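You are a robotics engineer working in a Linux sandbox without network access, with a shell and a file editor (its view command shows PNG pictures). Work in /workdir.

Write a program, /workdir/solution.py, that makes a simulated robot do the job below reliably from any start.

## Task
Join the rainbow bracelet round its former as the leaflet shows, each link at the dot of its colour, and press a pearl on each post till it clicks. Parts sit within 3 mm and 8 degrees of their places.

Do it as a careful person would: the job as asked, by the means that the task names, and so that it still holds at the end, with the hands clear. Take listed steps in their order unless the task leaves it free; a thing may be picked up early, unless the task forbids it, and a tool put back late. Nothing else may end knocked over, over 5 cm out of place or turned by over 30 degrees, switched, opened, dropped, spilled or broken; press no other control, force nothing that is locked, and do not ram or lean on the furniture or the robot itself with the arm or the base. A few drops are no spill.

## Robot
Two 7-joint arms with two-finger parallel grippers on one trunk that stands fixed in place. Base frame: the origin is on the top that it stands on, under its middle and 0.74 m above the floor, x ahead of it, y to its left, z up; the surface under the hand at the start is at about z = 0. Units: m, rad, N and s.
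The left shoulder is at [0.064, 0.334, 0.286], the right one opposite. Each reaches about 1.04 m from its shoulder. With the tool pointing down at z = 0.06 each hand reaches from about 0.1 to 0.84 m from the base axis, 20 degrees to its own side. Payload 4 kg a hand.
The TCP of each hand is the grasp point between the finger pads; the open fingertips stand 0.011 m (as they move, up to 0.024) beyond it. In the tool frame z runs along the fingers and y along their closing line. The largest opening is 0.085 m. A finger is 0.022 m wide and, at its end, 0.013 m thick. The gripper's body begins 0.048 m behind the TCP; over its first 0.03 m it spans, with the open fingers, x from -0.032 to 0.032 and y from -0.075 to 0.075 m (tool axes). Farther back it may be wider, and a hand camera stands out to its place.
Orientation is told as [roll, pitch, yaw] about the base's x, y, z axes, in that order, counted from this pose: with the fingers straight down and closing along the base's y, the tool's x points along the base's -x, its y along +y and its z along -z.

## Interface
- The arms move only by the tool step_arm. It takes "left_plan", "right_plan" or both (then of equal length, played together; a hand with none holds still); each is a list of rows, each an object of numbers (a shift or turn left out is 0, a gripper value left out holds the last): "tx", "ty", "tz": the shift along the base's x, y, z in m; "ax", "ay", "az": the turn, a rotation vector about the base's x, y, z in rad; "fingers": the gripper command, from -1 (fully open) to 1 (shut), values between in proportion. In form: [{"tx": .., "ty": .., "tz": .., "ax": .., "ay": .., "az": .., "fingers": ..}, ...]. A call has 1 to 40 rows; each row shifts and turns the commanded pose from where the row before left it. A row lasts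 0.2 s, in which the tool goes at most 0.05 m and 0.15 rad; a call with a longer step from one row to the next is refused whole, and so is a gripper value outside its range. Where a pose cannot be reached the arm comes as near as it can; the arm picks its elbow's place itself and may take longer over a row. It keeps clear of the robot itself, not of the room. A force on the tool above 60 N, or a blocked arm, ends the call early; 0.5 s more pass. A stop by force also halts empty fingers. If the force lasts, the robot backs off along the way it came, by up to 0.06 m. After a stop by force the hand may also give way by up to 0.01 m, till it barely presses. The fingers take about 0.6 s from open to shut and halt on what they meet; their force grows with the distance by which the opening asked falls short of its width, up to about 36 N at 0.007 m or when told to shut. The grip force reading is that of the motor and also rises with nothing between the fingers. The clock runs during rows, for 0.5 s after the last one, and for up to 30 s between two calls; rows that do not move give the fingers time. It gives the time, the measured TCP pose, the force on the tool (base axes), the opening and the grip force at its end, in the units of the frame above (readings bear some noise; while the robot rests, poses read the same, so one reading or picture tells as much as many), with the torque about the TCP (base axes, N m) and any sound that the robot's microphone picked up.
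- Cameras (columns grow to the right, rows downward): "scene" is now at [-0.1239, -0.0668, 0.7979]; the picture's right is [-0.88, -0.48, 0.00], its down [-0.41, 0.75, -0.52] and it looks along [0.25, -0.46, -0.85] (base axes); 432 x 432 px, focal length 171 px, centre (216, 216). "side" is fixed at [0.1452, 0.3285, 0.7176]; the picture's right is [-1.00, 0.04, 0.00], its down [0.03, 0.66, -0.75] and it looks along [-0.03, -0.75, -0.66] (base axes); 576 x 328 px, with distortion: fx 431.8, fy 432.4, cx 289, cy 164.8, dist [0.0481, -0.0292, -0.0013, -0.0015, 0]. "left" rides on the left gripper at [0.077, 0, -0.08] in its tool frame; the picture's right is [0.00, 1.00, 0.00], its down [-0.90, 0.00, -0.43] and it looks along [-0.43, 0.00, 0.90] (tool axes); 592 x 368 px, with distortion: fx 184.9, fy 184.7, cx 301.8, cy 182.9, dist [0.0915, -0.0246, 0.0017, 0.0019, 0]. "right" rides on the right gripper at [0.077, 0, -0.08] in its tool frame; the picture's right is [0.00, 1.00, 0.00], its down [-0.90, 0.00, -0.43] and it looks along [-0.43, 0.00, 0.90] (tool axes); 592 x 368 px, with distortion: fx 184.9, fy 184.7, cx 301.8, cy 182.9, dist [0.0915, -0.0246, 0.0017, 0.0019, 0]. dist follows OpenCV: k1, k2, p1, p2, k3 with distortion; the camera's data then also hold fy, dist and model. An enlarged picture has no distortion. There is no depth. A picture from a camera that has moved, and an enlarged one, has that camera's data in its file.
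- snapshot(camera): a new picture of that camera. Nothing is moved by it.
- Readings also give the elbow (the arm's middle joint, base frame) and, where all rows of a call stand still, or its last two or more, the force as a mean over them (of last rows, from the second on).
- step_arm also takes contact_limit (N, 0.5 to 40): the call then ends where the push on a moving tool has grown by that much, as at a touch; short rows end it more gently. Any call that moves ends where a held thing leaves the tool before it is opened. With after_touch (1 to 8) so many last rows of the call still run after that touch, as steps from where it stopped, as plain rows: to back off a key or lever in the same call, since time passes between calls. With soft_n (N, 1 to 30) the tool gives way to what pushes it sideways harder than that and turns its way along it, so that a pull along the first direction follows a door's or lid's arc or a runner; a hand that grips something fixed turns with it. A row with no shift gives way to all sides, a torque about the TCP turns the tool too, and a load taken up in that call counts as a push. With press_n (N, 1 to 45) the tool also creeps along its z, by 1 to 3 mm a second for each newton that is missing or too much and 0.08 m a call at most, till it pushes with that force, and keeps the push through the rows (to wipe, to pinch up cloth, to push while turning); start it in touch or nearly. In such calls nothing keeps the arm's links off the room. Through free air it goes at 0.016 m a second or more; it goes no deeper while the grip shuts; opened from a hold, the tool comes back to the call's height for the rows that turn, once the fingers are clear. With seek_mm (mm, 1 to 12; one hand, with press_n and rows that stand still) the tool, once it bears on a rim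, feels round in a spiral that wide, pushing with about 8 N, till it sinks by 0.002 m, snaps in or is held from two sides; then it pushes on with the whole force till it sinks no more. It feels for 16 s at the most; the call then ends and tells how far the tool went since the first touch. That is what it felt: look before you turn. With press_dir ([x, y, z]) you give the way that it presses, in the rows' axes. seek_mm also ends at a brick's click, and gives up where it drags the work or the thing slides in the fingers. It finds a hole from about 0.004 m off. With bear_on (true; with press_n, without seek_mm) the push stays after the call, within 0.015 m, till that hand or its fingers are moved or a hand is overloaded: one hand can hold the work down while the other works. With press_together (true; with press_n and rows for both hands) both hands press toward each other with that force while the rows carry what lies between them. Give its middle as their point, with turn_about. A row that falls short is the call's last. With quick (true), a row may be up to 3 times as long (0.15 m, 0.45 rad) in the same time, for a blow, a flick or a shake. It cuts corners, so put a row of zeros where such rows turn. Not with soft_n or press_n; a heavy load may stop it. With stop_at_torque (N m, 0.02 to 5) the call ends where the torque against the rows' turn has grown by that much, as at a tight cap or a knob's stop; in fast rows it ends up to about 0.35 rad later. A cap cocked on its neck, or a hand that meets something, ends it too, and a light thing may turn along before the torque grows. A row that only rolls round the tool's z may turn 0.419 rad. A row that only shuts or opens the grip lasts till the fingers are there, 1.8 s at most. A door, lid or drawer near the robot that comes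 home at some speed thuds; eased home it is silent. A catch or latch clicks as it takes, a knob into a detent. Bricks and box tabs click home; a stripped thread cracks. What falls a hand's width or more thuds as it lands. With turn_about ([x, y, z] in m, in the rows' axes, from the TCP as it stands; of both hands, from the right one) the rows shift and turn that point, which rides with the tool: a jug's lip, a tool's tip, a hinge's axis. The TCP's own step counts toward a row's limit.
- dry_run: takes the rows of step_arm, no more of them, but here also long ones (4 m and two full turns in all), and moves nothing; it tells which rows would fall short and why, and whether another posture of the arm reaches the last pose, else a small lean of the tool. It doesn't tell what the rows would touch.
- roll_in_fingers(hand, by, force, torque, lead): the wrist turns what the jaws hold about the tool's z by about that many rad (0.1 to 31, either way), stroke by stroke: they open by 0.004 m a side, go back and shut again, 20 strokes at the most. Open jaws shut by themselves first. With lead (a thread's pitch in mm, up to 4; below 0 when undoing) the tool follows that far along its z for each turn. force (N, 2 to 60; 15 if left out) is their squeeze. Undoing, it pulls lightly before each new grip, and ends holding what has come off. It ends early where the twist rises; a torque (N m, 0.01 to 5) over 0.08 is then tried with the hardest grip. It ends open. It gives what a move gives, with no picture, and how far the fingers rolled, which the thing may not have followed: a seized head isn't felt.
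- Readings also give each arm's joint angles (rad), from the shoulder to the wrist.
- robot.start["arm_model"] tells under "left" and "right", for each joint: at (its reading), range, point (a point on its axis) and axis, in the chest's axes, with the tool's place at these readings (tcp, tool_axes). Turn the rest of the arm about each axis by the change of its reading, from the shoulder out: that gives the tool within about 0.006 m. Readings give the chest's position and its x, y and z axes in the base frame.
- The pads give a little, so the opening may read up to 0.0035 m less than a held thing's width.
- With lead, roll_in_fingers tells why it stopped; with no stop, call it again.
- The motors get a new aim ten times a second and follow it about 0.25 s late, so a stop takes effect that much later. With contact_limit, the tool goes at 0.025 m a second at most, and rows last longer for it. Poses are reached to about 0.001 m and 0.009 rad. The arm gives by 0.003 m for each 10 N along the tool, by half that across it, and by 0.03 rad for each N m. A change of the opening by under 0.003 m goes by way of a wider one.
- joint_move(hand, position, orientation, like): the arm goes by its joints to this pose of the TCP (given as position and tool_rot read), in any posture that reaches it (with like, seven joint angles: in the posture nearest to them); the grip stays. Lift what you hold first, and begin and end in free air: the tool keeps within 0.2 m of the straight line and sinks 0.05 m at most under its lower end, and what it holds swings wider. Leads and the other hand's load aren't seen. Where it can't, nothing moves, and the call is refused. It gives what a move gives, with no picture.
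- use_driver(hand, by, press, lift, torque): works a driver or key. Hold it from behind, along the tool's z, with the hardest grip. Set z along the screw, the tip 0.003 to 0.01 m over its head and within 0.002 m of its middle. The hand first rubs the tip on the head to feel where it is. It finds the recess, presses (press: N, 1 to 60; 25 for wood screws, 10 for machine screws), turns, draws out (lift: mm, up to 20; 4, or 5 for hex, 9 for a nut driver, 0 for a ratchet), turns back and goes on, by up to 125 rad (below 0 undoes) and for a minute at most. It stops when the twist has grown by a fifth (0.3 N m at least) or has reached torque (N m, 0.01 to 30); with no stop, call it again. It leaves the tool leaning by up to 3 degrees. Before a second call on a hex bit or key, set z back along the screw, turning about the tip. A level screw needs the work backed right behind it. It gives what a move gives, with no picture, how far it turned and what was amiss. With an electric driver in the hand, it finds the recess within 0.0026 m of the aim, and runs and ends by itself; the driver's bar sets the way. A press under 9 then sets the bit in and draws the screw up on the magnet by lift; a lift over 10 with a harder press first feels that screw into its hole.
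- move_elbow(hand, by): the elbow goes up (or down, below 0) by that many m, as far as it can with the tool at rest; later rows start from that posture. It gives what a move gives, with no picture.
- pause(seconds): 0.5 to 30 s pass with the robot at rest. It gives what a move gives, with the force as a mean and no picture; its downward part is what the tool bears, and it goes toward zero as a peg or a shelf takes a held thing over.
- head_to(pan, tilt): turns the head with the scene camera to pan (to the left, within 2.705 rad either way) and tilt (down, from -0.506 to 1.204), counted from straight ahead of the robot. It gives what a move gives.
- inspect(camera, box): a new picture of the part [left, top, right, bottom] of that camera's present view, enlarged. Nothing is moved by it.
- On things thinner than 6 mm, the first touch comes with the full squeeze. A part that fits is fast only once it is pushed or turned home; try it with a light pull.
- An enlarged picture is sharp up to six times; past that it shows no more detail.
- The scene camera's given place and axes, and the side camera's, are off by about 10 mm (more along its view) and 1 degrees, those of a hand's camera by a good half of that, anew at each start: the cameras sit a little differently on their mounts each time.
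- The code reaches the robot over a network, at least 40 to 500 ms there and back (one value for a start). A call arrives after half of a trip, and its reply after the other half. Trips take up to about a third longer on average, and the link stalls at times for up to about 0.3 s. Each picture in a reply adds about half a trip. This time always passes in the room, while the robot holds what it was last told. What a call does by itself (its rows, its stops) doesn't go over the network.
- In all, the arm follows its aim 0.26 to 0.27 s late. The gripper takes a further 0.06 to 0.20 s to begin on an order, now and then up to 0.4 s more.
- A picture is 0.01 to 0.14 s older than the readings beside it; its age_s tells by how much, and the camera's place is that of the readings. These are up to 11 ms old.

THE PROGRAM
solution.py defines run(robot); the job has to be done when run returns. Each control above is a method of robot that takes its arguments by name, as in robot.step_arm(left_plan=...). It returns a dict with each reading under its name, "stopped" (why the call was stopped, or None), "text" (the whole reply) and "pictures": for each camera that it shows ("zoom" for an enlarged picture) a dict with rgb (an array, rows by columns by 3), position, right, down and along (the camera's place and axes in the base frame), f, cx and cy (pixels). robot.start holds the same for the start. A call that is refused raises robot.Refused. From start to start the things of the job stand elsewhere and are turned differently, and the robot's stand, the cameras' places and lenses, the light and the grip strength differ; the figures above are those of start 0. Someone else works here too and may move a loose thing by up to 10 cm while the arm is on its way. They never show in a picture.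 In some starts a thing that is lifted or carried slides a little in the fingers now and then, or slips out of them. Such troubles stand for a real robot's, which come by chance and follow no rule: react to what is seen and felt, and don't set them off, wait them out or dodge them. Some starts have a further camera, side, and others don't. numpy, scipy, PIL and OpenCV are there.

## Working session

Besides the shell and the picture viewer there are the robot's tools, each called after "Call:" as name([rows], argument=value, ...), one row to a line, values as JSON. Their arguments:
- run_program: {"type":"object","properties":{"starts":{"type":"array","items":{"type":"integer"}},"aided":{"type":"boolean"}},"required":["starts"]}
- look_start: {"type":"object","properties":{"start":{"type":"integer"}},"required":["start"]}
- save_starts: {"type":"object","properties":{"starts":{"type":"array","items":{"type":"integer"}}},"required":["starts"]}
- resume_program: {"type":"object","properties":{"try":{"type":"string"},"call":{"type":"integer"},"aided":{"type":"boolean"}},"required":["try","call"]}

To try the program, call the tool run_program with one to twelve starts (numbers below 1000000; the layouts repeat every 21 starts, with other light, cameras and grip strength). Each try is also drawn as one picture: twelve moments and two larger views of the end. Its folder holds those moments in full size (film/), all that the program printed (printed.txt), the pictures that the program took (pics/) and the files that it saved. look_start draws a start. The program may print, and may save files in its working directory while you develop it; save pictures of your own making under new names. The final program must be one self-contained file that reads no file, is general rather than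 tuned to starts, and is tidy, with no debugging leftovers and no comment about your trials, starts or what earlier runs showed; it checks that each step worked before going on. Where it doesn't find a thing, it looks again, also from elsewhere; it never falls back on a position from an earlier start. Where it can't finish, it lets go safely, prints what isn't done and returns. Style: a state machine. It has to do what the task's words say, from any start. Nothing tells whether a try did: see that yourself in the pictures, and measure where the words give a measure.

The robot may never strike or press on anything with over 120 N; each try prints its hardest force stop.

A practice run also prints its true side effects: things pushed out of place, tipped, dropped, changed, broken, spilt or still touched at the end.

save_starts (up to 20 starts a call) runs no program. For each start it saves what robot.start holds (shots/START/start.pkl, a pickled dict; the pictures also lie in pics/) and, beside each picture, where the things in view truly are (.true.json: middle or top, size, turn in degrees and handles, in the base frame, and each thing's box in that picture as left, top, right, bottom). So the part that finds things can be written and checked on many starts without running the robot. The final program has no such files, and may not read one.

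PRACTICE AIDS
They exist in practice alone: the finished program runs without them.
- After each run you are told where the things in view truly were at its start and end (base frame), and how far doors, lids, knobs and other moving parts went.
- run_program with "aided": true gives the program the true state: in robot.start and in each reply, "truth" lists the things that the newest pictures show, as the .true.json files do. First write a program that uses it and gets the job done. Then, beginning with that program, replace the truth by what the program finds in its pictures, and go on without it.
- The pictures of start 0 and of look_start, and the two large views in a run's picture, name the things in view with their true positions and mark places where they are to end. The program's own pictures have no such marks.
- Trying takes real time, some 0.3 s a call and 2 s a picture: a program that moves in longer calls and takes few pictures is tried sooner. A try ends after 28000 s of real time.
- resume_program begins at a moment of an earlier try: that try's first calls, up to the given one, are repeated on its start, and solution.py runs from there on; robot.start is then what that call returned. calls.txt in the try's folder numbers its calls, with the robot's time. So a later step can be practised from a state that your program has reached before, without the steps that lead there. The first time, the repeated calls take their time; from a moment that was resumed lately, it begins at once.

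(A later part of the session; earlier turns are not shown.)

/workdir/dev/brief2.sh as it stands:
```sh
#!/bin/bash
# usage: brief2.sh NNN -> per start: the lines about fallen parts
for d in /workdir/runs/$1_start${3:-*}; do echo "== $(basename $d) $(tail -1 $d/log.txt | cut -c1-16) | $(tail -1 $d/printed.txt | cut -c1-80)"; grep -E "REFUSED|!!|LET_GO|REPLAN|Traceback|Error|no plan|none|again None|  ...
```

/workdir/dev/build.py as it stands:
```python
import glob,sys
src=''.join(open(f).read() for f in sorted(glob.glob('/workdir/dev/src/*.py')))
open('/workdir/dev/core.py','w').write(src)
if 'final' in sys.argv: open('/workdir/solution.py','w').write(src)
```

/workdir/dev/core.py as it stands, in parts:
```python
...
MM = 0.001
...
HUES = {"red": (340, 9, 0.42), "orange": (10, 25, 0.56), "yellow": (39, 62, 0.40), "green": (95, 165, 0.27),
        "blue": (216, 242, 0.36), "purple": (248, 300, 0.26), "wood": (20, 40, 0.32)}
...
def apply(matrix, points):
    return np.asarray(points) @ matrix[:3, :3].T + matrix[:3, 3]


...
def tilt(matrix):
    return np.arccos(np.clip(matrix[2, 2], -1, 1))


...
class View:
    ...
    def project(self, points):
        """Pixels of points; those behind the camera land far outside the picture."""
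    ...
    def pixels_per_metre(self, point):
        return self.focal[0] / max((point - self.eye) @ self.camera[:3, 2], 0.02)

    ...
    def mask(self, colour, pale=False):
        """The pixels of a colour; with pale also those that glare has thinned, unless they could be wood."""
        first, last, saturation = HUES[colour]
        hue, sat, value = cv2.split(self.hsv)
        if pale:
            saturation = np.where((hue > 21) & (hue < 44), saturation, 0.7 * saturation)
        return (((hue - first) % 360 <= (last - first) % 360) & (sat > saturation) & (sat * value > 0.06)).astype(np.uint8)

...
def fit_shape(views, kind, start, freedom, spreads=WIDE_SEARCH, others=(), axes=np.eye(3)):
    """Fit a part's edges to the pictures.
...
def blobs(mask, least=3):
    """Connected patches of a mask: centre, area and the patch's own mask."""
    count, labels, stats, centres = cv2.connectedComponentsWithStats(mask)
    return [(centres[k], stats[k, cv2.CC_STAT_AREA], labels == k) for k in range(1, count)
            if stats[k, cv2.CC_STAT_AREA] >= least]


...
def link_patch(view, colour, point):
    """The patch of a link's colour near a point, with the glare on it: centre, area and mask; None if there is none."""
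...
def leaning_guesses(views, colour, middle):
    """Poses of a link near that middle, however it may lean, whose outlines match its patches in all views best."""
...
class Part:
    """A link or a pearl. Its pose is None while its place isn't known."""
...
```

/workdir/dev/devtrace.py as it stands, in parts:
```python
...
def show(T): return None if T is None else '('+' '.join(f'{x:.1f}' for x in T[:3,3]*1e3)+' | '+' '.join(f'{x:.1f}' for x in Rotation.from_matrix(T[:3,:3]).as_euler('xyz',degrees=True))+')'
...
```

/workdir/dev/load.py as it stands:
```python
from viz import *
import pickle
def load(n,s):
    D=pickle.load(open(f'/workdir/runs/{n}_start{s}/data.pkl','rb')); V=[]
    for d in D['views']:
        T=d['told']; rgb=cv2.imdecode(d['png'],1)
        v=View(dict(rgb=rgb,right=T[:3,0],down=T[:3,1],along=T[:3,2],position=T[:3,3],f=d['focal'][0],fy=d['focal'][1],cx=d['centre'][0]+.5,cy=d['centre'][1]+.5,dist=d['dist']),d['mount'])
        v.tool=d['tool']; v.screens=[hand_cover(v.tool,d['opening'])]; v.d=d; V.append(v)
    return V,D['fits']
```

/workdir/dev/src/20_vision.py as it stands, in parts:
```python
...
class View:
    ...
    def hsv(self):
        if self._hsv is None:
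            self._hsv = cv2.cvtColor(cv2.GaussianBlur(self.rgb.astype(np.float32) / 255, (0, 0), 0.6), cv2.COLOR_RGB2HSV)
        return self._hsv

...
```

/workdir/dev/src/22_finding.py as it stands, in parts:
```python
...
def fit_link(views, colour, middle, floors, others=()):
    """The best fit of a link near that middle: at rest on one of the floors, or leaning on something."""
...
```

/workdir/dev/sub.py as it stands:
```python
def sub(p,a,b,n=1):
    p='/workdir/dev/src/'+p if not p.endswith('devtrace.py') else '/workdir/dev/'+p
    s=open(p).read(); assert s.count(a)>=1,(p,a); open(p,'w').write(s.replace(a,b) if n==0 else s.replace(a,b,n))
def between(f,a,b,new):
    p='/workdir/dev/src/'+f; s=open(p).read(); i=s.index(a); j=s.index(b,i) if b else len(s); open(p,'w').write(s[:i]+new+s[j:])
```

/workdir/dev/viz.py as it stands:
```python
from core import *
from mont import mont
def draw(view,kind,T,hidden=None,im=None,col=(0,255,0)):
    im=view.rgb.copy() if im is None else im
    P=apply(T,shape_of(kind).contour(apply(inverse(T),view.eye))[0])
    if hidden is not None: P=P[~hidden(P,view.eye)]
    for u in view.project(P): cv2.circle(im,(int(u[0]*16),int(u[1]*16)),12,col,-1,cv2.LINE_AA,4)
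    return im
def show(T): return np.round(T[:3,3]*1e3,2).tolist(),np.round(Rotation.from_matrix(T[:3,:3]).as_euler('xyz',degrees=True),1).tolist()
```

```bash
cd /workdir/dev && cat > t60.py <<'EOF'
from load import *
import time
V,F=load('036',72)
others=[Part(f['kind'],f['pose']) for f in F if f['views']==[102,103]]
for ids in ([105,102,103],[114,117,119],[121,123,126]):
    t=time.time(); f=fit_link([V[k] for k in ids],'orange',np.array([.204,-.269,.025]),[0,.0123,.0183],others); print(ids,show(f.pose),round(tilt(f.pose)/DEG),f.score,np.round(apply(f.pose,HOLE_LINK.middle)*1e3),time.time()-t)
EOF
python3 t60.py; cat src/22_finding.py | sed -n '60,175p'
```

```text
[105, 102, 103] ([194.46, -263.36, 16.98], [169.6, -86.3, -19.7]) 94 0.37106092481487357 [ 204. -269.   19.] 11.934570789337158
[114, 117, 119] ([194.89, -264.3, 13.34], [148.6, -78.5, -4.9]) 100 0.36761518353293565 [ 204. -270.   14.] 11.504490852355957
[121, 123, 126] ([192.9, -264.4, 22.28], [166.2, -74.9, -21.3]) 105 0.3724126099332691 [ 202. -270.   22.] 10.646222829818726
    """Where patches of a link's colour lie, those nearest to a link's size first."""
    mask = cv2.morphologyEx(view.mask(colour, pale=True), cv2.MORPH_CLOSE, np.ones((3, 3), np.uint8))
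    patches = [(area * plane_area(view, centre, LINK_HEIGHT / 2) / (650 * MM ** 2), centre) for centre, area, _ in blobs(mask, 5)]
    patches = sorted((patch for patch in patches if 0.06 < patch[0] < 4), key=lambda patch: abs(np.log(patch[0])))
    return [view.on_plane(centre, LINK_HEIGHT / 2) for _, centre in patches]


def spot_pearls(view):
    """Where white spots of a pearl's size lie, with or without a dark hole, those that stand out most first."""
    white, spots = np.log(view.rgb.min(2).astype(np.float32) + 25), []
    for size in np.geomspace(1.2, 24, 12):
        plug = cv2.getStructuringElement(cv2.MORPH_ELLIPSE, (2 * int(0.75 * size + 0.8) + 1,) * 2)
        core = cv2.GaussianBlur(cv2.morphologyEx(white, cv2.MORPH_CLOSE, plug), (0, 0), 0.6 * size)
        hills = core - cv2.GaussianBlur(core, (0, 0), 1.5 * size)
        peaks = np.argwhere((hills > 0.03) & (hills == cv2.dilate(hills, np.ones((5, 5), np.uint8))))[:, ::-1]
        places = view.on_plane(peaks, FELT_HEIGHT + PEARL.middle[2]) if len(peaks) else ()
        around = cv2.GaussianBlur(white, (0, 0), 0.4 * size)
        for (x, y), place in zip(peaks, places):
            if 0.7 < PEARL_RADIUS * view.pixels_per_metre(place) / (1.55 * size) < 1.4 and view.hsv[y, x, 1] < 0.35:
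                ring = np.sort(View.sample(around, (x, y) + polar(2.8 * size, np.arange(16) * 22.5 * DEG)[:, :2]))
                spots.append((core[y, x] - 0.4 * ring[-1] - 0.6 * ring[-5], place))
    places = []
    for contrast, place in sorted(spots, key=lambda spot: -spot[0]):
        if contrast > 0.08 and all(norm(place - other) > 9 * MM for other in places):
            places.append(place)
    return places


def hole_evidence(views, place):
    """Above 0 if the pictures show a pearl's dark hole where that pose has it, below 0 if they show none there."""
    evidence = 0.0
    for view in views:
        facing = np.clip(-3 * unit(view.eye - place[:3, 3]) @ place[:3, 2] - 0.6, 0, 1)
        hole, rim = (View.sample(view.hsv[..., 2], view.project(apply(place, polar(radius, np.arange(12) * 30 * DEG))))
                     for radius in (1.2 * MM, 4 * MM))
        evidence += facing * np.clip(0.85 - hole.mean() / (np.median(rim) + 0.01), -0.15, 0.15)
    return evidence


def pearl_at(middle, yaw=0.0, slant=0.0):
    return shift(*middle) @ turn(z=yaw) @ turn(y=slant) @ shift(*-PEARL.middle)


def fit_pearl(views, middle, others=()):
    """The best fit of a pearl near that middle: on one of its ends, on its side, on its dome, or leaning in a corner."""
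    def fit_at(place, spreads):
        fit = fit_shape(views, "pearl", place, AT_KNOWN_TILT, spreads, others)
        return Fit(fit.pose, fit.score + min(hole_evidence(views, fit.pose), fit.score / 2))

    ends = [fit_at(pearl_at(middle, 0.0, slant), WIDEST_SEARCH) for slant in (0.0, np.pi)]
    middle = apply(best_fit(ends).pose, PEARL.middle)
    sides = [fit_at(pearl_at(middle, yaw, slant * DEG), WIDE_SEARCH[2:-1])
             for yaw, slant in itertools.product(np.arange(12) * 30 * DEG, (85, 132, 160))]
    place, score = max(ends + sides, key=lambda fit: fit.score + 0.03 * any(fit is end for end in ends))
    return Fit(pearl_at(apply(place, PEARL.middle), bearing(place[:3, 2]), tilt(place)), score)


def link_patch(view, colour, point):
    """The patch of a link's colour near a point, with the glare on it: centre, area and mask; None if there is none."""
    value, own = view.hsv[..., 2], view.mask(colour, pale=True)
    near = cv2.circle(np.zeros_like(own), np.round(view.project(point)).astype(int).tolist(),
                      int(45 * MM * view.pixels_per_metre(point)), 1, -1)
    glare = (value > 1.12 * np.median(value)) & (sum(view.mask(other) for other in HUES) == 0)
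    patches = blobs(cv2.morphologyEx((own | glare) & near, cv2.MORPH_CLOSE, np.ones((5, 5), np.uint8)), 30)
    return max((patch for patch in patches if own[patch[2]].any()), key=lambda patch: own[patch[2]].sum(), default=None)


def leaning_guesses(views, colour, middle):
    """Poses of a link near that middle, however it may lean, whose outlines match its patches in all views best."""
    shape = shape_of(colour)
    patches = [(view, *patch) for view in views for patch in [link_patch(view, colour, middle)] if patch]
    if len(patches) < 2:
        return []
    across = np.vstack([np.eye(3) - np.outer(ray, ray) for view, centre, _, _ in patches for ray in [view.rays(centre)]])
    feet = np.concatenate([across[3 * k:3 * k + 3] @ view.eye for k, (view, *_) in enumerate(patches)])
    middle = np.linalg.lstsq(np.vstack([across, 0.1 * np.eye(3)]), np.r_[feet, 0.1 * middle], rcond=None)[0]
    matches, bulk = [], np.concatenate(shape.coloured_pieces).mean(0)
    for yaw, pitch, roll in itertools.product(np.arange(0, 360, 15), (0, -18, 18, -36, 36), np.arange(0, 360, 30)):
        place = shift(*middle) @ turn(z=yaw * DEG) @ turn(x=pitch * DEG) @ turn(y=roll * DEG) @ shift(*-bulk)
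        outlines = [silhouette(view, shape.coloured_pieces, place) for view, *_ in patches]
        matches.append((sum(cv2.countNonZero(outline & patch) / cv2.countNonZero(outline | patch)
                            for outline, (*_, patch) in zip(outlines, patches)), place))
    return [place for _, place in sorted(matches, key=lambda match: -match[0])[:14]]


def link_guesses(view, colour, point, floor):
    """Poses of a link near a point whose outlines match its patch best: two upright ones, then some fallen ones."""
    shape, found = shape_of(colour), link_patch(view, colour, point)
    if found is None:
        return []
    centre, area, patch = found
    guesses = []
    for roll in shape.resting_rolls:
        matches = []
        for yaw in np.arange(24) * 15 * DEG:
            place = resting(shape, turn(z=yaw) @ turn(y=roll), floor)
            middle = apply(place, shape.middle)
            place = shift(*view.on_plane(centre, middle[2]) - middle) @ place
            outline = cv2.moments(silhouette(view, shape.coloured_pieces, place))
            if outline["m00"]:
                seen_at = np.array([outline["m10"], outline["m01"]]) / outline["m00"]
                place = shift(*view.on_plane(centre, middle[2]) - view.on_plane(seen_at, middle[2])) @ place
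                common = cv2.countNonZero(silhouette(view, shape.coloured_pieces, place) & patch)
                matches.append((common / (area + outline["m00"] - common), place))
        guesses += [place for _, place in sorted(matches, key=lambda match: -match[0])[:2]]
    return guesses


def fit_link(views, colour, middle, floors, others=()):
    """The best fit of a link near that middle: at rest on one of the floors, or leaning on something."""
    guesses = [guess for floor in floors for guess in link_guesses(views[0], colour, middle, floor)]
    fits = sorted((fit_shape(views, colour, guess, AT_KNOWN_TILT, WIDEST_SEARCH, others) for guess in guesses),
                  key=lambda fit: -fit.score)[:3]
    fits += [fit_shape(views, colour, fit.pose, ANYHOW, WIDE_SEARCH[1:], others) for fit in fits]
    fits += [fit_shape(views, colour, guess, ANYHOW, WIDEST_SEARCH, others) for guess in leaning_guesses(views, colour, middle)]
    return best_fit(fits)
```

```bash
cd /workdir/dev && cat > t60.py <<'EOF'
from load import *
import time
V,F=load('036',72)
others=[Part(f['kind'],f['pose']) for f in F if f['views']==[102,103]]
mid=np.array([.204,-.269,.025]); ims=[]
for ids in ([105,102,103],[114,117,119]):
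    vs=[V[k] for k in ids]; G=leaning_guesses(vs,'orange',mid)
    print([(round(tilt(g)/DEG),round(fit_shape(vs,'orange',g,ANYHOW,WIDEST_SEARCH,others).score,2)) for g in G], np.round(apply(G[0],HOLE_LINK.middle)*1e3))
    for v in vs:
        im=draw(v,'orange',G[0]); p=link_patch(v,'orange',mid)
        if p: cv2.drawContours(im,cv2.findContours(p[2].astype(np.uint8),cv2.RETR_LIST,cv2.CHAIN_APPROX_NONE)[0],-1,(255,0,255),1)
        ims.append(cv2.resize(im,(444,276)))
cv2.imwrite('/workdir/my/a.png',np.vstack([np.hstack(ims[:3]),np.hstack(ims[3:])])[...,::-1])
EOF
python3 t60.py
```

```text
[(120, np.float64(0.23)), (60, np.float64(0.26)), (120, np.float64(0.24)), (62, np.float64(0.24)), (60, np.float64(0.24)), (118, np.float64(0.19)), (118, np.float64(0.2)), (120, np.float64(0.27)), (62, np.float64(0.24)), (118, np.float64(0.25)), (118, np.float64(0.25)), (60, np.float64(0.23)), (62, np.float64(0.26)), (62, np.float64(0.22))] [ 204. -267.   24.]
[(60, np.float64(0.22)), (120, np.float64(0.19)), (62, np.float64(0.24)), (90, np.float64(0.19)), (145, np.float64(0.23)), (90, np.float64(0.14)), (150, np.float64(0.16)), (118, np.float64(0.19)), (62, np.float64(0.16)), (118, np.float64(0.22)), (120, np.float64(0.2)), (62, np.float64(0.25)), (118, np.float64(0.17)), (120, np.float64(0.19))] [ 203. -270.   22.]
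```

View /workdir/my/a.png

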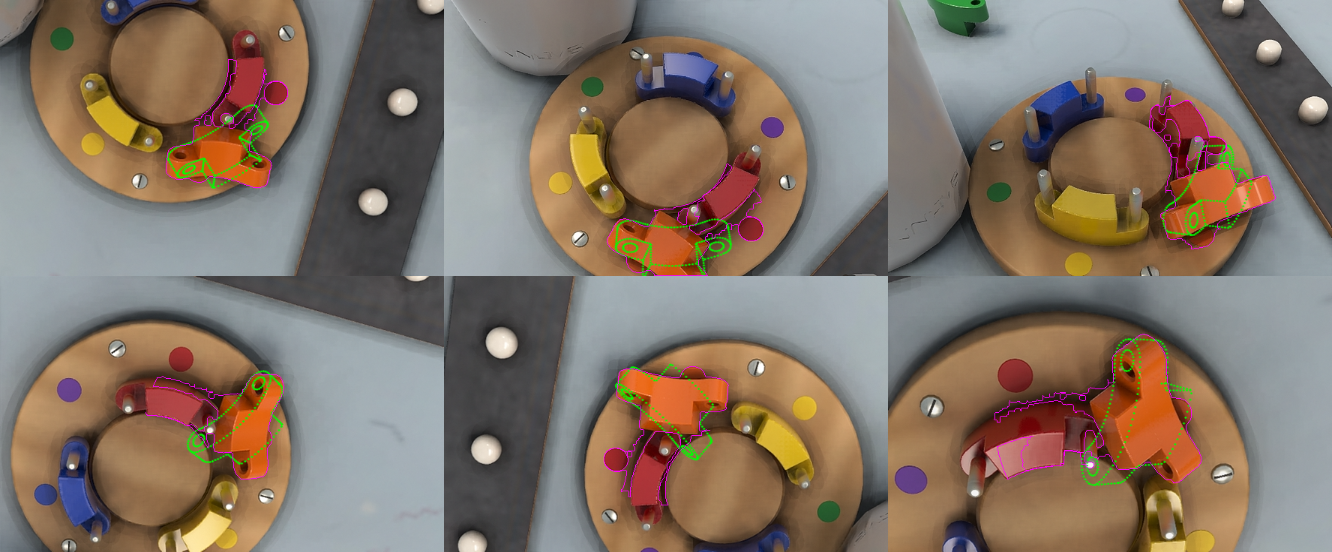

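```bash
cd /workdir/dev && python3 - <<'EOF'
from sub import *
sub('22_finding.py','''    near = cv2.circle(np.zeros_like(own), np.round(view.project(point)).astype(int).tolist(),
                      int(45 * MM * view.pixels_per_metre(point)), 1, -1)
    glare = (value > 1.12 * np.median(value)) & (sum(view.mask(other) for other in HUES) == 0)
    patches = blobs(cv2.morphologyEx((own | glare) & near, cv2.MORPH_CLOSE, np.ones((5, 5), np.uint8)), 30)
''','''    scale = MM * view.pixels_per_metre(point)
    near = cv2.circle(np.zeros_like(own), np.round(view.project(point)).astype(int).tolist(), int(45 * scale), 1, -1)
    glare = (value > 1.12 * np.median(value)) & (sum(view.mask(other) for other in HUES) == 0)
    whole = cv2.morphologyEx((own | glare) & near, cv2.MORPH_CLOSE, np.ones((5, 5), np.uint8))
    fringe = cv2.getStructuringElement(cv2.MORPH_ELLIPSE, (2 * int(1.8 * scale) + 1,) * 2)
    patches = blobs(cv2.morphologyEx(whole, cv2.MORPH_OPEN, fringe), 30)
''')
EOF
python3 build.py; python3 t60.py; (python3 t50.py 036 > /tmp/a0 & python3 t50.py '03[45]' > /tmp/a1; wait); cat /tmp/a0 /tmp/a1 | grep -c .; cat /tmp/a0 /tmp/a1 | grep '<<<'
```

```text
[(120, np.float64(0.45)), (62, np.float64(0.3)), (118, np.float64(0.5)), (60, np.float64(0.27)), (60, np.float64(0.42)), (118, np.float64(0.79)), (90, np.float64(0.31)), (90, np.float64(0.33)), (118, np.float64(0.53)), (66, np.float64(0.26)), (120, np.float64(0.79)), (62, np.float64(0.4)), (62, np.float64(0.36)), (120, np.float64(0.27))] [ 201. -270.   27.]
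[(120, np.float64(0.31)), (118, np.float64(0.35)), (62, np.float64(0.25)), (60, np.float64(0.3)), (60, np.float64(0.26)), (118, np.float64(0.29)), (120, np.float64(0.3)), (120, np.float64(0.7)), (62, np.float64(0.24)), (120, np.float64(0.69)), (118, np.float64(0.38)), (60, np.float64(0.4)), (60, np.float64(0.25)), (62, np.float64(0.38))] [ 203. -267.   26.]
78
035 60 101 gr old 0.33 t18 new 0.62 t0 d10 0 0/12s 0 <<<
035 60 109 gr old 0.39 t18 new 0.64 t0 d9 0 0/13s 0 <<<
035 60 147 gr old 0.33 t0 new 0.61 t0 d4 0 0/13s 0 <<<
035 60 155 gr old 0.40 t18 new 0.64 t0 d9 0 0/13s 0 <<<
035 63 338 or old 0.73 t14 new 0.22 t138 d53 None 0/13s 0 <<<
035 63 350 bl old 0.32 t2 new 0.37 t156 d65 16 0/11s 0 <<<
035 63 429 bl old 0.27 t9 new 0.32 t2 d22 16 0/12s 0 <<<
035 64 205 or old 0.56 t13 new 0.53 t5 d4 None 0/11s 0 <<<
```

View /workdir/my/a.png

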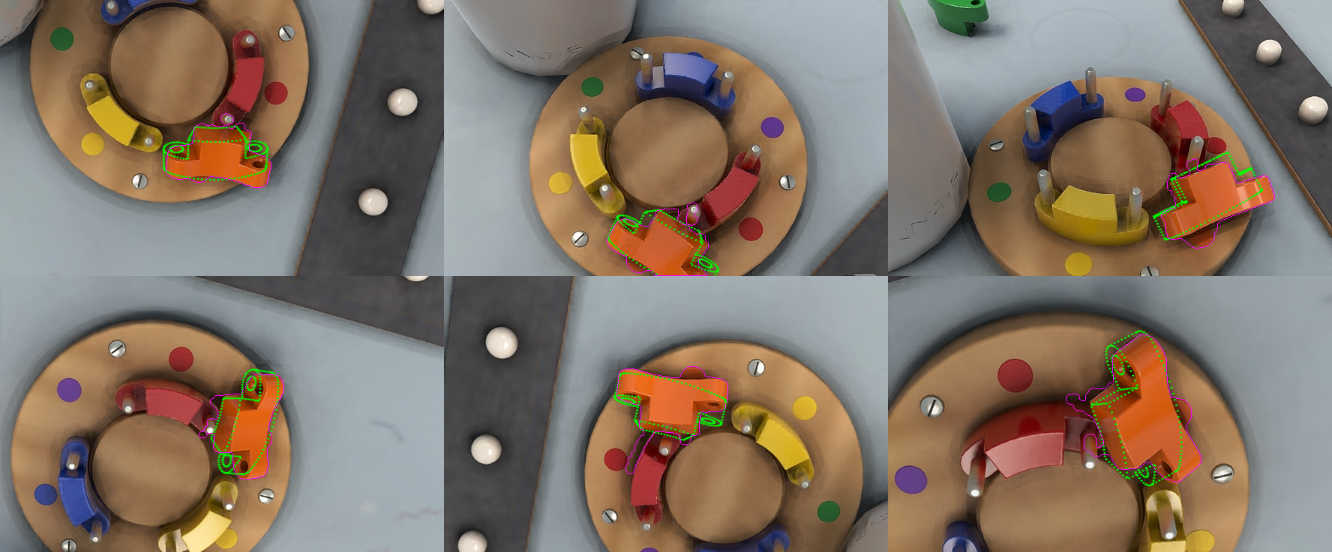

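```bash
cd /workdir && rm -rf dev/hist/src_036 && cp -r dev/src dev/hist/src_037
```

```text
(no output)
```

Call:
run_program(starts=[73,74,76,77,78,79,134,138], aided=true)

```text
start 73: the program ran to its end; ended at 1421 s after 688 calls; force stops 0; side effects: none; picture: runs/037_start73/film.png
truly, at the start (base frame, m): bracelet link middle [0.27, -0.371, 0.011], turned 48.0 degrees; bracelet link middle [0.064, -0.085, 0.015], turned 62.0 degrees; bracelet link middle [0.011, -0.218, 0.011], turned -148.0 degrees; bracelet link middle [0.286, -0.297, 0.015], turned 75.0 degrees; bracelet link middle [0.211, -0.502, 0.011], turned 63.0 degrees; pearl cap middle [0.249, -0.17, 0.011], turned -46.0 degrees; pearl cap middle [0.284, -0.206, 0.011], turned -46.0 degrees; pearl cap middle [0.319, -0.242, 0.011], turned -46.0 degrees; rainbow bracelet leaflet middle [0.369, 0.001, 0.133], turned -60.0 degrees; masking tape roll middle [0.757, -0.233, 0.012], turned -45.0 degrees; felt pearl pad middle [0.232, -0.152, 0.003], turned -46.0 degrees; sealed paste pot middle [0.813, -0.318, 0.042], turned -45.0 degrees
truly, at the end (base frame, m): bracelet link middle [0.188, -0.278, 0.023], turned -16.0 degrees; bracelet link middle [0.164, -0.302, 0.027], turned -75.0 degrees; bracelet link middle [0.132, -0.293, 0.023], turned -135.0 degrees; bracelet link middle [0.123, -0.26, 0.027], turned 165.0 degrees; bracelet link middle [0.147, -0.236, 0.023], turned 104.0 degrees; pearl cap middle [0.165, -0.234, 0.039], turned -61.0 degrees; pearl cap middle [0.13, -0.243, 0.039], turned -2.0 degrees; pearl cap middle [0.121, -0.278, 0.039], turned 27.0 degrees; pearl cap middle [0.191, -0.259, 0.039], turned -70.0 degrees; pearl cap middle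 [0.146, -0.304, 0.039], turned -151.0 degrees; pearl cap middle [0.181, -0.295, 0.039], turned -70.0 degrees; starter link middle [0.18, -0.245, 0.027], turned 45.0 degrees; felt pearl pad middle [0.232, -0.152, 0.003], turned -46.0 degrees; rainbow bracelet leaflet middle [0.369, 0.001, 0.133], turned -60.0 degrees
dropping blue [ 258. -292.   67.]
carry: forced drop
dropping pearl [ 122. -278.   65.]
carry: forced drop
dropping pearl [ 301. -250.   61.]
carry: forced drop
The bracelet is finished.

start 74: the program ran to its end; ended at 1303 s after 619 calls; force stops 0; side effects: none; picture: runs/037_start74/film.png
truly, at the start (base frame, m): bracelet link middle [0.164, -0.396, 0.011], turned 2.0 degrees; bracelet link middle [0.041, -0.146, 0.015], turned 64.0 degrees; bracelet link middle [0.017, -0.207, 0.011], turned -132.0 degrees; bracelet link middle [0.243, -0.34, 0.015], turned 72.0 degrees; bracelet link middle [0.373, -0.472, 0.011], turned 85.0 degrees; pearl cap middle [0.126, -0.108, 0.011], turned -39.0 degrees; pearl cap middle [0.165, -0.14, 0.011], turned -39.0 degrees; pearl cap middle [0.204, -0.171, 0.011], turned -39.0 degrees; pearl cap middle [0.243, -0.202, 0.011], turned -39.0 degrees; pearl cap middle [0.282, -0.233, 0.011], turned -39.0 degrees; pearl cap middle [0.321, -0.264, 0.011], turned -39.0 degrees; rainbow bracelet leaflet middle [0.276, 0.032, 0.133], turned -39.0 degrees; starter link middle [0.179, -0.245, 0.027], turned 45.0 degrees; felt pearl pad middle [0.223, -0.186, 0.003], turned -39.0 degrees
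truly, at the end (base frame, m): bracelet link middle [0.188, -0.278, 0.023], turned -15.0 degrees; bracelet link middle [0.165, -0.301, 0.027], turned -75.0 degrees; bracelet link middle [0.132, -0.293, 0.023], turned -136.0 degrees; bracelet link middle [0.123, -0.26, 0.027], turned 166.0 degrees; bracelet link middle [0.147, -0.236, 0.023], turned 105.0 degrees; pearl cap middle [0.165, -0.234, 0.039], turned -25.0 degrees; pearl cap middle [0.13, -0.243, 0.039], turned -23.0 degrees; pearl cap middle [0.121, -0.278, 0.039], turned 8.0 degrees; pearl cap middle [0.19, -0.26, 0.039], turned 45.0 degrees; pearl cap middle [0.147, -0.304, 0.039], turned -53.0 degrees; pearl cap middle [0.181, -0.294, 0.039], turned -54.0 degrees; starter link middle [0.179, -0.245, 0.027], turned 45.0 degrees; felt pearl pad middle [0.223, -0.186, 0.003], turned -39.0 degrees; rainbow bracelet leaflet middle [0.276, 0.032, 0.133], turned -39.0 degrees
dropping purple [ 149. -237.   69.]
carry: forced drop
dropping pearl [ 156. -294.   65.]
carry: forced drop
carry: the part has slipped from its grip
recover: stopped in row 1 (left hand): the held thing left the tool; the commanded pose is now the measured one
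carry: the part has slipped from its grip
dropping pearl [ 191. -258.   64.]
carry: forced drop
The bracelet is finished.

start 76: the program ran to its end; ended at 1215 s after 583 calls; force stops 0; side effects: none; picture: runs/037_start76/film.png
truly, at the start (base frame, m): bracelet link middle [0.177, -0.437, 0.011], turned 47.0 degrees; bracelet link middle [0.054, -0.183, 0.015], turned 34.0 degrees; bracelet link middle [0.031, -0.106, 0.011], turned -102.0 degrees; bracelet link middle [0.314, -0.344, 0.015], turned 103.0 degrees; bracelet link middle [0.383, -0.454, 0.011], turned 76.0 degrees; pearl cap middle [0.082, -0.064, 0.011], turned -37.0 degrees; pearl cap middle [0.122, -0.094, 0.011], turned -37.0 degrees; pearl cap middle [0.162, -0.124, 0.011], turned -37.0 degrees; pearl cap middle [0.202, -0.154, 0.011], turned -37.0 degrees; pearl cap middle [0.242, -0.184, 0.011], turned -37.0 degrees; pearl cap middle [0.282, -0.214, 0.011], turned -37.0 degrees; rainbow bracelet leaflet middle [0.406, -0.028, 0.133], turned -48.0 degrees; starter link middle [0.179, -0.245, 0.027], turned 45.0 degrees
truly, at the end (base frame, m): bracelet link middle [0.188, -0.278, 0.023], turned -16.0 degrees; bracelet link middle [0.164, -0.301, 0.027], turned -75.0 degrees; bracelet link middle [0.132, -0.292, 0.023], turned -136.0 degrees; bracelet link middle [0.124, -0.26, 0.027], turned 165.0 degrees; bracelet link middle [0.147, -0.236, 0.023], turned 104.0 degrees; pearl cap middle [0.191, -0.26, 0.039], turned 39.0 degrees; pearl cap middle [0.165, -0.234, 0.039], turned -21.0 degrees; pearl cap middle [0.13, -0.243, 0.039], turned -82.0 degrees; pearl cap middle [0.121, -0.278, 0.039], turned 47.0 degrees; pearl cap middle [0.146, -0.304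, 0.039], turned 7.0 degrees; pearl cap middle [0.181, -0.294, 0.039], turned -7.0 degrees; starter link middle [0.18, -0.245, 0.027], turned 45.0 degrees; felt pearl pad middle [0.182, -0.139, 0.003], turned -37.0 degrees; rainbow bracelet leaflet middle [0.406, -0.028, 0.133], turned -48.0 degrees
dropping blue [ 133. -257.   69.]
carry: forced drop
dropping orange [ 231. -406.   69.]
carry: forced drop
dropping pearl [ 170. -165.   64.]
carry: forced drop
dropping pearl [ 270. -223.   60.]
carry: forced drop
The bracelet is finished.

start 77: the program ran to its end; ended at 1525 s after 837 calls; force stops 0; side effects: none; picture: runs/037_start77/film.png
truly, at the start (base frame, m): bracelet link middle [0.275, -0.33, 0.011], turned 20.0 degrees; bracelet link middle [0.061, -0.095, 0.015], turned 66.0 degrees; bracelet link middle [0.004, -0.123, 0.011], turned -147.0 degrees; bracelet link middle [0.146, -0.387, 0.015], turned 101.0 degrees; bracelet link middle [0.312, -0.481, 0.011], turned 64.0 degrees; pearl cap middle [0.175, -0.036, 0.011], turned -54.0 degrees; pearl cap middle [0.205, -0.076, 0.011], turned -54.0 degrees; pearl cap middle [0.234, -0.116, 0.011], turned -54.0 degrees; pearl cap middle [0.264, -0.156, 0.011], turned -54.0 degrees; pearl cap middle [0.294, -0.196, 0.011], turned -54.0 degrees; pearl cap middle [0.324, -0.237, 0.011], turned -54.0 degrees; rainbow bracelet leaflet middle [0.336, 0.038, 0.133], turned -48.0 degrees; masking tape roll middle [0.757, -0.233, 0.012], turned -45.0 degrees; felt pearl pad middle [0.249, -0.136, 0.003], turned -54.0 degrees; sealed paste pot middle [0.813, -0.318, 0.042], turned -45.0 degrees
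truly, at the end (base frame, m): bracelet link middle [0.188, -0.278, 0.023], turned -14.0 degrees; bracelet link middle [0.164, -0.302, 0.027], turned -75.0 degrees; bracelet link middle [0.132, -0.293, 0.023], turned -135.0 degrees; bracelet link middle [0.123, -0.26, 0.027], turned 166.0 degrees; bracelet link middle [0.147, -0.236, 0.023], turned 105.0 degrees; pearl cap middle [0.165, -0.234, 0.039], turned -69.0 degrees; pearl cap middle [0.13, -0.243, 0.039], turned -8.0 degrees; pearl cap middle [0.146, -0.304, 0.039], turned -3.0 degrees; pearl cap middle [0.19, -0.259, 0.039], turned 6.0 degrees; pearl cap middle [0.121, -0.278, 0.039], turned -127.0 degrees; pearl cap middle [0.181, -0.295, 0.039], turned -9.0 degrees; starter link middle [0.179, -0.245, 0.027], turned 45.0 degrees; felt pearl pad middle [0.249, -0.136, 0.003], turned -54.0 degrees; rainbow bracelet leaflet middle [0.336, 0.038, 0.133], turned -48.0 degrees
dropping blue [ 125. -261.   70.]
carry: forced drop
dropping orange [ 191. -279.   69.]
carry: forced drop
dropping pearl [ 233. -184.   65.]
carry: forced drop
dropping pearl [ 121. -277.   64.]
carry: forced drop
The bracelet is finished.

start 78: the program ran to its end; ended at 1471 s after 646 calls; force stops 0; side effects: none; picture: runs/037_start78/film.png
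truly, at the start (base frame, m): bracelet link middle [0.202, -0.447, 0.011], turned -13.0 degrees; bracelet link middle [0.056, -0.174, 0.015], turned 62.0 degrees; bracelet link middle [0.007, -0.233, 0.011], turned -99.0 degrees; bracelet link middle [0.274, -0.378, 0.015], turned 88.0 degrees; bracelet link middle [0.35, -0.468, 0.011], turned 35.0 degrees; pearl cap middle [0.151, -0.101, 0.011], turned -44.0 degrees; pearl cap middle [0.187, -0.136, 0.011], turned -44.0 degrees; pearl cap middle [0.223, -0.17, 0.011], turned -44.0 degrees; pearl cap middle [0.259, -0.205, 0.011], turned -44.0 degrees; pearl cap middle [0.295, -0.24, 0.011], turned -44.0 degrees; pearl cap middle [0.33, -0.275, 0.011], turned -44.0 degrees; rainbow bracelet leaflet middle [0.363, -0.025, 0.133], turned -30.0 degrees; felt pearl pad middle [0.241, -0.188, 0.003], turned -44.0 degrees; starter link middle [0.179, -0.245, 0.027], turned 45.0 degrees
truly, at the end (base frame, m): bracelet link middle [0.188, -0.278, 0.023], turned -15.0 degrees; bracelet link middle [0.165, -0.301, 0.027], turned -76.0 degrees; bracelet link middle [0.132, -0.292, 0.023], turned -135.0 degrees; bracelet link middle [0.123, -0.26, 0.027], turned 164.0 degrees; bracelet link middle [0.148, -0.236, 0.023], turned 105.0 degrees; pearl cap middle [0.191, -0.259, 0.039], turned -167.0 degrees; pearl cap middle [0.131, -0.243, 0.039], turned -4.0 degrees; pearl cap middle [0.147, -0.303, 0.039], turned -2.0 degrees; pearl cap middle [0.121, -0.278, 0.039], turned 27.0 degrees; pearl cap middle [0.181, -0.294, 0.039], turned -1.0 degrees; pearl cap middle [0.165, -0.234, 0.039], turned 0.0 degrees; starter link middle [0.18, -0.245, 0.027], turned 45.0 degrees; felt pearl pad middle [0.241, -0.192, 0.003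], turned -43.0 degrees; rainbow bracelet leaflet middle [0.363, -0.025, 0.133], turned -30.0 degrees
dropping yellow [ 194. -234.   71.]
carry: forced drop
dropping purple [ 326. -388.   66.]
carry: forced drop
dropping pearl [ 162. -232.   64.]
carry: forced drop
The bracelet is finished.

start 79: the program ran to its end; ended at 1031 s after 462 calls; force stops 0; side effects: none; picture: runs/037_start79/film.png
truly, at the start (base frame, m): bracelet link middle [0.245, -0.377, 0.011], turned 32.0 degrees; bracelet link middle [0.072, -0.116, 0.015], turned 64.0 degrees; bracelet link middle [0.004, -0.224, 0.011], turned -159.0 degrees; bracelet link middle [0.352, -0.363, 0.015], turned 87.0 degrees; bracelet link middle [0.324, -0.458, 0.011], turned 25.0 degrees; pearl cap middle [0.162, -0.084, 0.011], turned -49.0 degrees; pearl cap middle [0.195, -0.121, 0.011], turned -49.0 degrees; pearl cap middle [0.228, -0.159, 0.011], turned -49.0 degrees; pearl cap middle [0.26, -0.197, 0.011], turned -49.0 degrees; pearl cap middle [0.293, -0.235, 0.011], turned -49.0 degrees; pearl cap middle [0.325, -0.273, 0.011], turned -49.0 degrees; rainbow bracelet leaflet middle [0.445, -0.148, 0.133], turned -48.0 degrees; felt pearl pad middle [0.244, -0.178, 0.003], turned -49.0 degrees
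truly, at the end (base frame, m): bracelet link middle [0.245, -0.377, 0.011], turned 32.0 degrees; bracelet link middle [0.072, -0.116, 0.015], turned 64.0 degrees; bracelet link middle [0.004, -0.224, 0.011], turned -159.0 degrees; bracelet link middle [0.044, -0.246, 0.008], turned -6.0 degrees; bracelet link middle [0.324, -0.458, 0.011], turned 25.0 degrees; pearl cap middle [0.162, -0.084, 0.011], turned -49.0 degrees; pearl cap middle [0.195, -0.121, 0.011], turned -49.0 degrees; pearl cap middle [0.228, -0.159, 0.011], turned -49.0 degrees; pearl cap middle [0.26, -0.197, 0.011], turned -49.0 degrees; pearl cap middle [0.293, -0.235, 0.011], turned -49.0 degrees; pearl cap middle [0.325, -0.273, 0.011], turned -49.0 degrees; starter link middle [0.179, -0.245, 0.027], turned 45.0 degrees; felt pearl pad middle [0.244, -0.178, 0.003], turned -49.0 degrees; rainbow bracelet leaflet middle [0.445, -0.148, 0.133], turned -48.0 degrees
dropping blue [ 125. -260.   69.]
carry: forced drop
Not done: blue link, yellow link, orange link, green link, purple link, pearl 5, pearl 4, pearl 6, pearl 3, pearl 1, pearl 2

start 134: the program ran to its end; ended at 1082 s after 553 calls; force stops 0; side effects: none; picture: runs/037_start134/film.png
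truly, at the start (base frame, m): bracelet link middle [0.457, 0.209, 0.011], turned 178.0 degrees; bracelet link middle [0.315, -0.125, 0.015], turned -179.0 degrees; bracelet link middle [0.401, -0.165, 0.011], turned 24.0 degrees; bracelet link middle [0.406, 0.191, 0.015], turned -137.0 degrees; bracelet link middle [0.423, 0.285, 0.011], turned -145.0 degrees; pearl cap middle [0.317, -0.039, 0.011], turned 91.0 degrees; pearl cap middle [0.316, 0.011, 0.011], turned 91.0 degrees; pearl cap middle [0.315, 0.061, 0.011], turned 91.0 degrees; pearl cap middle [0.314, 0.111, 0.011], turned 91.0 degrees; pearl cap middle [0.313, 0.161, 0.011], turned 91.0 degrees; pearl cap middle [0.312, 0.211, 0.011], turned 91.0 degrees; starter link middle [0.396, 0.05, 0.027], turned -180.0 degrees; felt pearl pad middle [0.315, 0.086, 0.003], turned 91.0 degrees; rainbow bracelet leaflet middle [0.169, -0.023, 0.133], turned 89.0 degrees
truly, at the end (base frame, m): bracelet link middle [0.414, 0.079, 0.023], turned 120.0 degrees; bracelet link middle [0.447, 0.079, 0.027], turned 60.0 degrees; bracelet link middle [0.464, 0.05, 0.023], turned 0.0 degrees; bracelet link middle [0.447, 0.021, 0.027], turned -59.0 degrees; bracelet link middle [0.414, 0.021, 0.023], turned -120.0 degrees; pearl cap middle [0.43, 0.014, 0.039], turned 92.0 degrees; pearl cap middle [0.399, 0.032, 0.039], turned 62.0 degrees; pearl cap middle [0.399, 0.068, 0.039], turned 92.0 degrees; pearl cap middle [0.43, 0.086, 0.039], turned 92.0 degrees; pearl cap middle [0.461, 0.068, 0.039], turned 32.0 degrees; pearl cap middle [0.461, 0.032, 0.039], turned 32.0 degrees; starter link middle [0.397, 0.05, 0.027], turned 180.0 degrees; rainbow bracelet leaflet middle [0.169, -0.023, 0.133], turned 89.0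 degrees; felt pearl pad middle [0.315, 0.086, 0.003], turned 91.0 degrees; sealed paste pot middle [0.0, 0.55, 0.042], turned 90.0 degrees; masking tape roll middle [-0.02, 0.45, 0.012], turned 90.0 degrees
dropping blue [415. 160.  69.]
carry: forced drop
dropping yellow [436.  61.  69.]
carry: forced drop
carry: the part has slipped from its grip
recover: stopped in row 1 (right hand): the held thing left the tool; the commanded pose is now the measured one
pick: the part has slipped from its grip
The bracelet is finished.

start 138: the program ran to its end; ended at 1003 s after 441 calls; force stops 0; side effects: none; picture: runs/037_start138/film.png
truly, at the start (base frame, m): bracelet link middle [0.222, -0.489, 0.011], turned 50.0 degrees; bracelet link middle [0.116, -0.152, 0.015], turned 72.0 degrees; bracelet link middle [0.11, -0.214, 0.011], turned -135.0 degrees; bracelet link middle [0.101, -0.43, 0.015], turned 83.0 degrees; bracelet link middle [0.327, -0.564, 0.011], turned 64.0 degrees; pearl cap middle [0.246, -0.218, 0.011], turned -58.0 degrees; pearl cap middle [0.272, -0.26, 0.011], turned -58.0 degrees; pearl cap middle [0.299, -0.303, 0.011], turned -58.0 degrees; pearl cap middle [0.325, -0.345, 0.011], turned -58.0 degrees; pearl cap middle [0.352, -0.387, 0.011], turned -58.0 degrees; pearl cap middle [0.379, -0.43, 0.011], turned -58.0 degrees; rainbow bracelet leaflet middle [0.392, -0.081, 0.133], turned -40.0 degrees; felt pearl pad middle [0.312, -0.324, 0.003], turned -58.0 degrees; sealed paste pot middle [0.813, -0.389, 0.042], turned -45.0 degrees
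truly, at the end (base frame, m): bracelet link middle [0.188, -0.349, 0.023], turned -14.0 degrees; bracelet link middle [0.165, -0.372, 0.027], turned -75.0 degrees; bracelet link middle [0.132, -0.364, 0.023], turned -135.0 degrees; bracelet link middle [0.123, -0.331, 0.027], turned 166.0 degrees; bracelet link middle [0.147, -0.307, 0.023], turned 104.0 degrees; pearl cap middle [0.165, -0.305, 0.039], turned -44.0 degrees; pearl cap middle [0.147, -0.374, 0.039], turned -163.0 degrees; pearl cap middle [0.121, -0.349, 0.039], turned -73.0 degrees; pearl cap middle [0.19, -0.331, 0.039], turned -73.0 degrees; pearl cap middle [0.181, -0.365, 0.039], turned -72.0 degrees; pearl cap middle [0.13, -0.314, 0.039], turned -162.0 degrees; starter link middle [0.179, -0.316, 0.027], turned 45.0 degrees; felt pearl pad middle [0.312, -0.324, 0.003], turned -58.0 degrees; rainbow bracelet leaflet middle [0.392, -0.081, 0.133], turned -40.0 degrees
dropping green [ 146. -366.   69.]
carry: forced drop
The bracelet is finished.
```

```bash
cd /workdir; dev/brief2.sh 037 40 79; grep -cE "PUSH|DRAG" runs/037_*/log.txt; grep -E "LET_GO|REPLAN|Traceback" runs/037_*/log.txt | cut -c1-100
```

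```text
== 037_start79 1030.8 c462 END | Not done: blue link, yellow link, orange link, green link, purple link, pearl 5,
 161.4 !! Hindered forced drop
 237.7 examine blue [  43. -250.    8.] None tilt False best 0.17 [('br', [0.044, -0.246, 0.008], 90)] 10.6s
 292.1 examine blue [  42. -251.    4.] None tilt False best 0.15 [('br', [0.044, -0.246, 0.008], 90)] 10.8s
 338.6 examine blue [  41. -250.    8.] None tilt False best 0.17 [('br', [0.044, -0.246, 0.008], 90)] 11.2s
 374.3 examine blue [  42. -251.    8.] None tilt False best 0.13 [('br', [0.044, -0.246, 0.008], 90)] 10.8s
 432.1 examine blue [  44. -253.   10.] None tilt False best 0.12 [('br', [0.044, -0.246, 0.008], 90)] 11.4s
 492.7 examine blue [  44. -251.    6.] None tilt False best 0.14 [('br', [0.044, -0.246, 0.008], 90)] 11.8s
 539.5 examine blue [  60. -249.   10.] None tilt False best 0.13 [('br', [0.044, -0.246, 0.008], 90)] 11.6s
 587.3 examine blue [  42. -251.   10.] None tilt False best 0.13 [('br', [0.044, -0.246, 0.008], 90)] 11.3s
 654.1 examine blue [  43. -250.    8.] None tilt False best 0.16 [('br', [0.044, -0.246, 0.008], 90)] 11.0s
 709.5 examine blue [  42. -251.    6.] None tilt False best 0.14 [('br', [0.044, -0.246, 0.008], 90)] 11.4s
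 757.9 examine blue [  41. -250.    8.] None tilt False best 0.15 [('br', [0.044, -0.246, 0.008], 90)] 11.3s
 794.4 examine blue [  42. -251.    8.] None tilt False best 0.14 [('br', [0.044, -0.246, 0.008], 90)] 11.2s
 852.4 examine blue [  44. -253.   10.] None tilt False best 0.15 [('br', [0.044, -0.246, 0.008], 90)] 11.4s
 911.7 examine blue [  44. -251.    6.] None tilt False best 0.16 [('br', [0.044, -0.246, 0.008], 90)] 11.3s
 957.8 examine blue [  60. -249.   10.] None tilt False best 0.16 [('br', [0.044, -0.246, 0.008], 90)] 11.6s
1005.5 examine blue [  41. -251.   10.] None tilt False best 0.13 [('br', [0.044, -0.246, 0.008], 90)] 11.1s
runs/037_start134/log.txt:0
runs/037_start138/log.txt:0
runs/037_start73/log.txt:10
runs/037_start74/log.txt:0
runs/037_start76/log.txt:0
runs/037_start77/log.txt:0
runs/037_start78/log.txt:6
runs/037_start79/log.txt:0
runs/037_start138/log.txt: 185.0 c88 REPLAN r blue link
runs/037_start138/log.txt: 591.6 c264 REPLAN r purple link
runs/037_start77/log.txt:1038.4 c583 LET_GO l pearl 5
```

```bash
cd /workdir && grep -E "examine blue" runs/037_start79/log.txt | head -2 | cut -c1-120;  grep -E "identify blue" runs/037_start79/log.txt | head -4 | cut -c1-170; cd dev; cat > t60.py <<'EOF'
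from load import *
V,F=load('037',79)
ids=[f['views'] for f in F if f['kind']=='blue' and len(f['views'])==3 and f['by']!='measure_seated'][0]; mid=np.array([.044,-.246,.008]); ims=[]
for k in ids:
    v=V[k]; im=v.rgb.copy(); p=link_patch(v,'blue',mid); im[v.mask('blue',pale=True)>0]//=2
    if p: cv2.drawContours(im,cv2.findContours(p[2].astype(np.uint8),cv2.RETR_LIST,cv2.CHAIN_APPROX_NONE)[0],-1,(255,0,255),1)
    ims.append(np.vstack([cv2.resize(v.rgb,(444,276)),cv2.resize(im,(444,276))])); print(np.median(v.hsv.reshape(-1,3),0))
cv2.imwrite('/workdir/my/a.png',np.hstack(ims)[...,::-1])
EOF
python3 t60.py; sed -n '/    def mask/,/^def /p' src/20_vision.py | head -30; sed -n '/^class View/,/def remount/p' src/20_vision.py
```

```text
 237.7 c130   examine blue [  43. -250.    8.] None tilt False best 0.17 v47  [('br', [0.044, -0.246, 0.008], 90)] 10.6s
 292.1 c153   examine blue [  42. -251.    4.] None tilt False best 0.15 v56  [('br', [0.044, -0.246, 0.008], 90)] 10.8s
  56.9 c36   identify blue (351.3 -366.5 0.5 | 0.0 0.0 86.8) True v11 [0.83 0.83] [('br', [0.352, -0.363, 0.015], 0)]
 189.7 c103   identify blue (41.3 -260.4 10.1 | -84.9 85.6 -1.3) False v33 [0.18 0.17 0.18 0.14 0.71 0.62 0.81 0.81] [('br', [0.044, -0.246, 0.008], 90)]
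 204.8 c114   identify blue (40.4 -261.0 8.5 | -93.6 85.7 -9.8) False v41 [0.15 0.15 0.15 0.21 0.31 0.48 0.73 0.73] [('br', [0.044, -0.246, 0.008], 90)]
 212.1 c119   identify blue (26.4 -254.3 -1.8 | 9.7 1.9 -51.0) False v44 [0.12 0.12 0.15 0.17 0.09 0.11 0.14 0.09] [('br', [0.044, -0.246, 0.008], 90)]
[1.9659213e+02 1.4204437e-01 5.5467629e-01]
[1.9172375e+02 1.4957355e-01 4.7196126e-01]
[1.9664365e+02 1.4921159e-01 5.9675020e-01]
    def mask(self, colour, pale=False):
        """The pixels of a colour; with pale also those that glare has thinned, unless they could be wood."""
        first, last, saturation = HUES[colour]
        hue, sat, value = cv2.split(self.hsv)
        if pale:
            saturation = np.where((hue > 21) & (hue < 44), saturation, 0.7 * saturation)
        return (((hue - first) % 360 <= (last - first) % 360) & (sat > saturation) & (sat * value > 0.06)).astype(np.uint8)

    def edges(self, pixels, normals, reach):
        """Along each normal: the offsets tried, and the strength (0 to 1) of a like-directed edge at each."""
        if self._gradients is None:
            image = cv2.GaussianBlur(np.log(self.rgb.astype(np.float32) + 40), (0, 0), 1.0)
            self._gradients = [cv2.Sobel(image, cv2.CV_32F, dx, 1 - dx, scale=1 / 8) for dx in (1, 0)]
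        step = 0.5
        offsets = np.arange(-np.ceil(reach / step) - 1, np.ceil(reach / step) + 2) * step
        places = pixels[:, None] + normals[:, None] * offsets[:, None]
        gx, gy = (cv2.remap(g, *places.astype(np.float32).transpose(2, 0, 1), cv2.INTER_CUBIC) for g in self._gradients)
        nx, ny = normals.T[:, :, None, None]
        across, along = norm(gx * nx + gy * ny), norm(gy * nx - gx * ny)
        before, here, after = across[:, :-2], across[:, 1:-1], across[:, 2:]
        peak = (here > before) & (here >= after)
        fine = np.where(peak, 0.5 * (before - after) / np.minimum(before - 2 * here + after, -1e-9), 0)
        aligned = (here ** 2 / (here ** 2 + along[:, 1:-1] ** 2 + 1e-12)) ** 3
        return offsets[1:-1] + step * fine, peak * aligned * here ** 2 / (here ** 2 + 0.045 ** 2), places[:, 1:-1]


def match_edges(view, points, tangents, spread, allowed=None):
class View:
    """A picture with its camera. The mount (shift, rotation vector) corrects the camera's told pose."""

    def __init__(self, picture, mount=np.zeros(6)):
        self.rgb = np.ascontiguousarray(picture["rgb"])
        self.height, self.width = self.rgb.shape[:2]
        left, _, right = np.linalg.svd(np.array([picture["right"], picture["down"], picture["along"]]).T)
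        self.told = pose(picture["position"], left @ right)
        self.focal = np.array([picture["f"], picture.get("fy") or picture["f"]])
        self.centre = np.array([picture["cx"], picture["cy"]]) - 0.5
        self.distortion = np.zeros(5) if picture.get("dist") is None else np.array(picture["dist"], float)
        self._hsv = self._gradients = None
        self.tool = None
        self.screens = []  # Tests of which points the hand and its load hide.
        self.remount(mount)

    def remount(self, mount):
```

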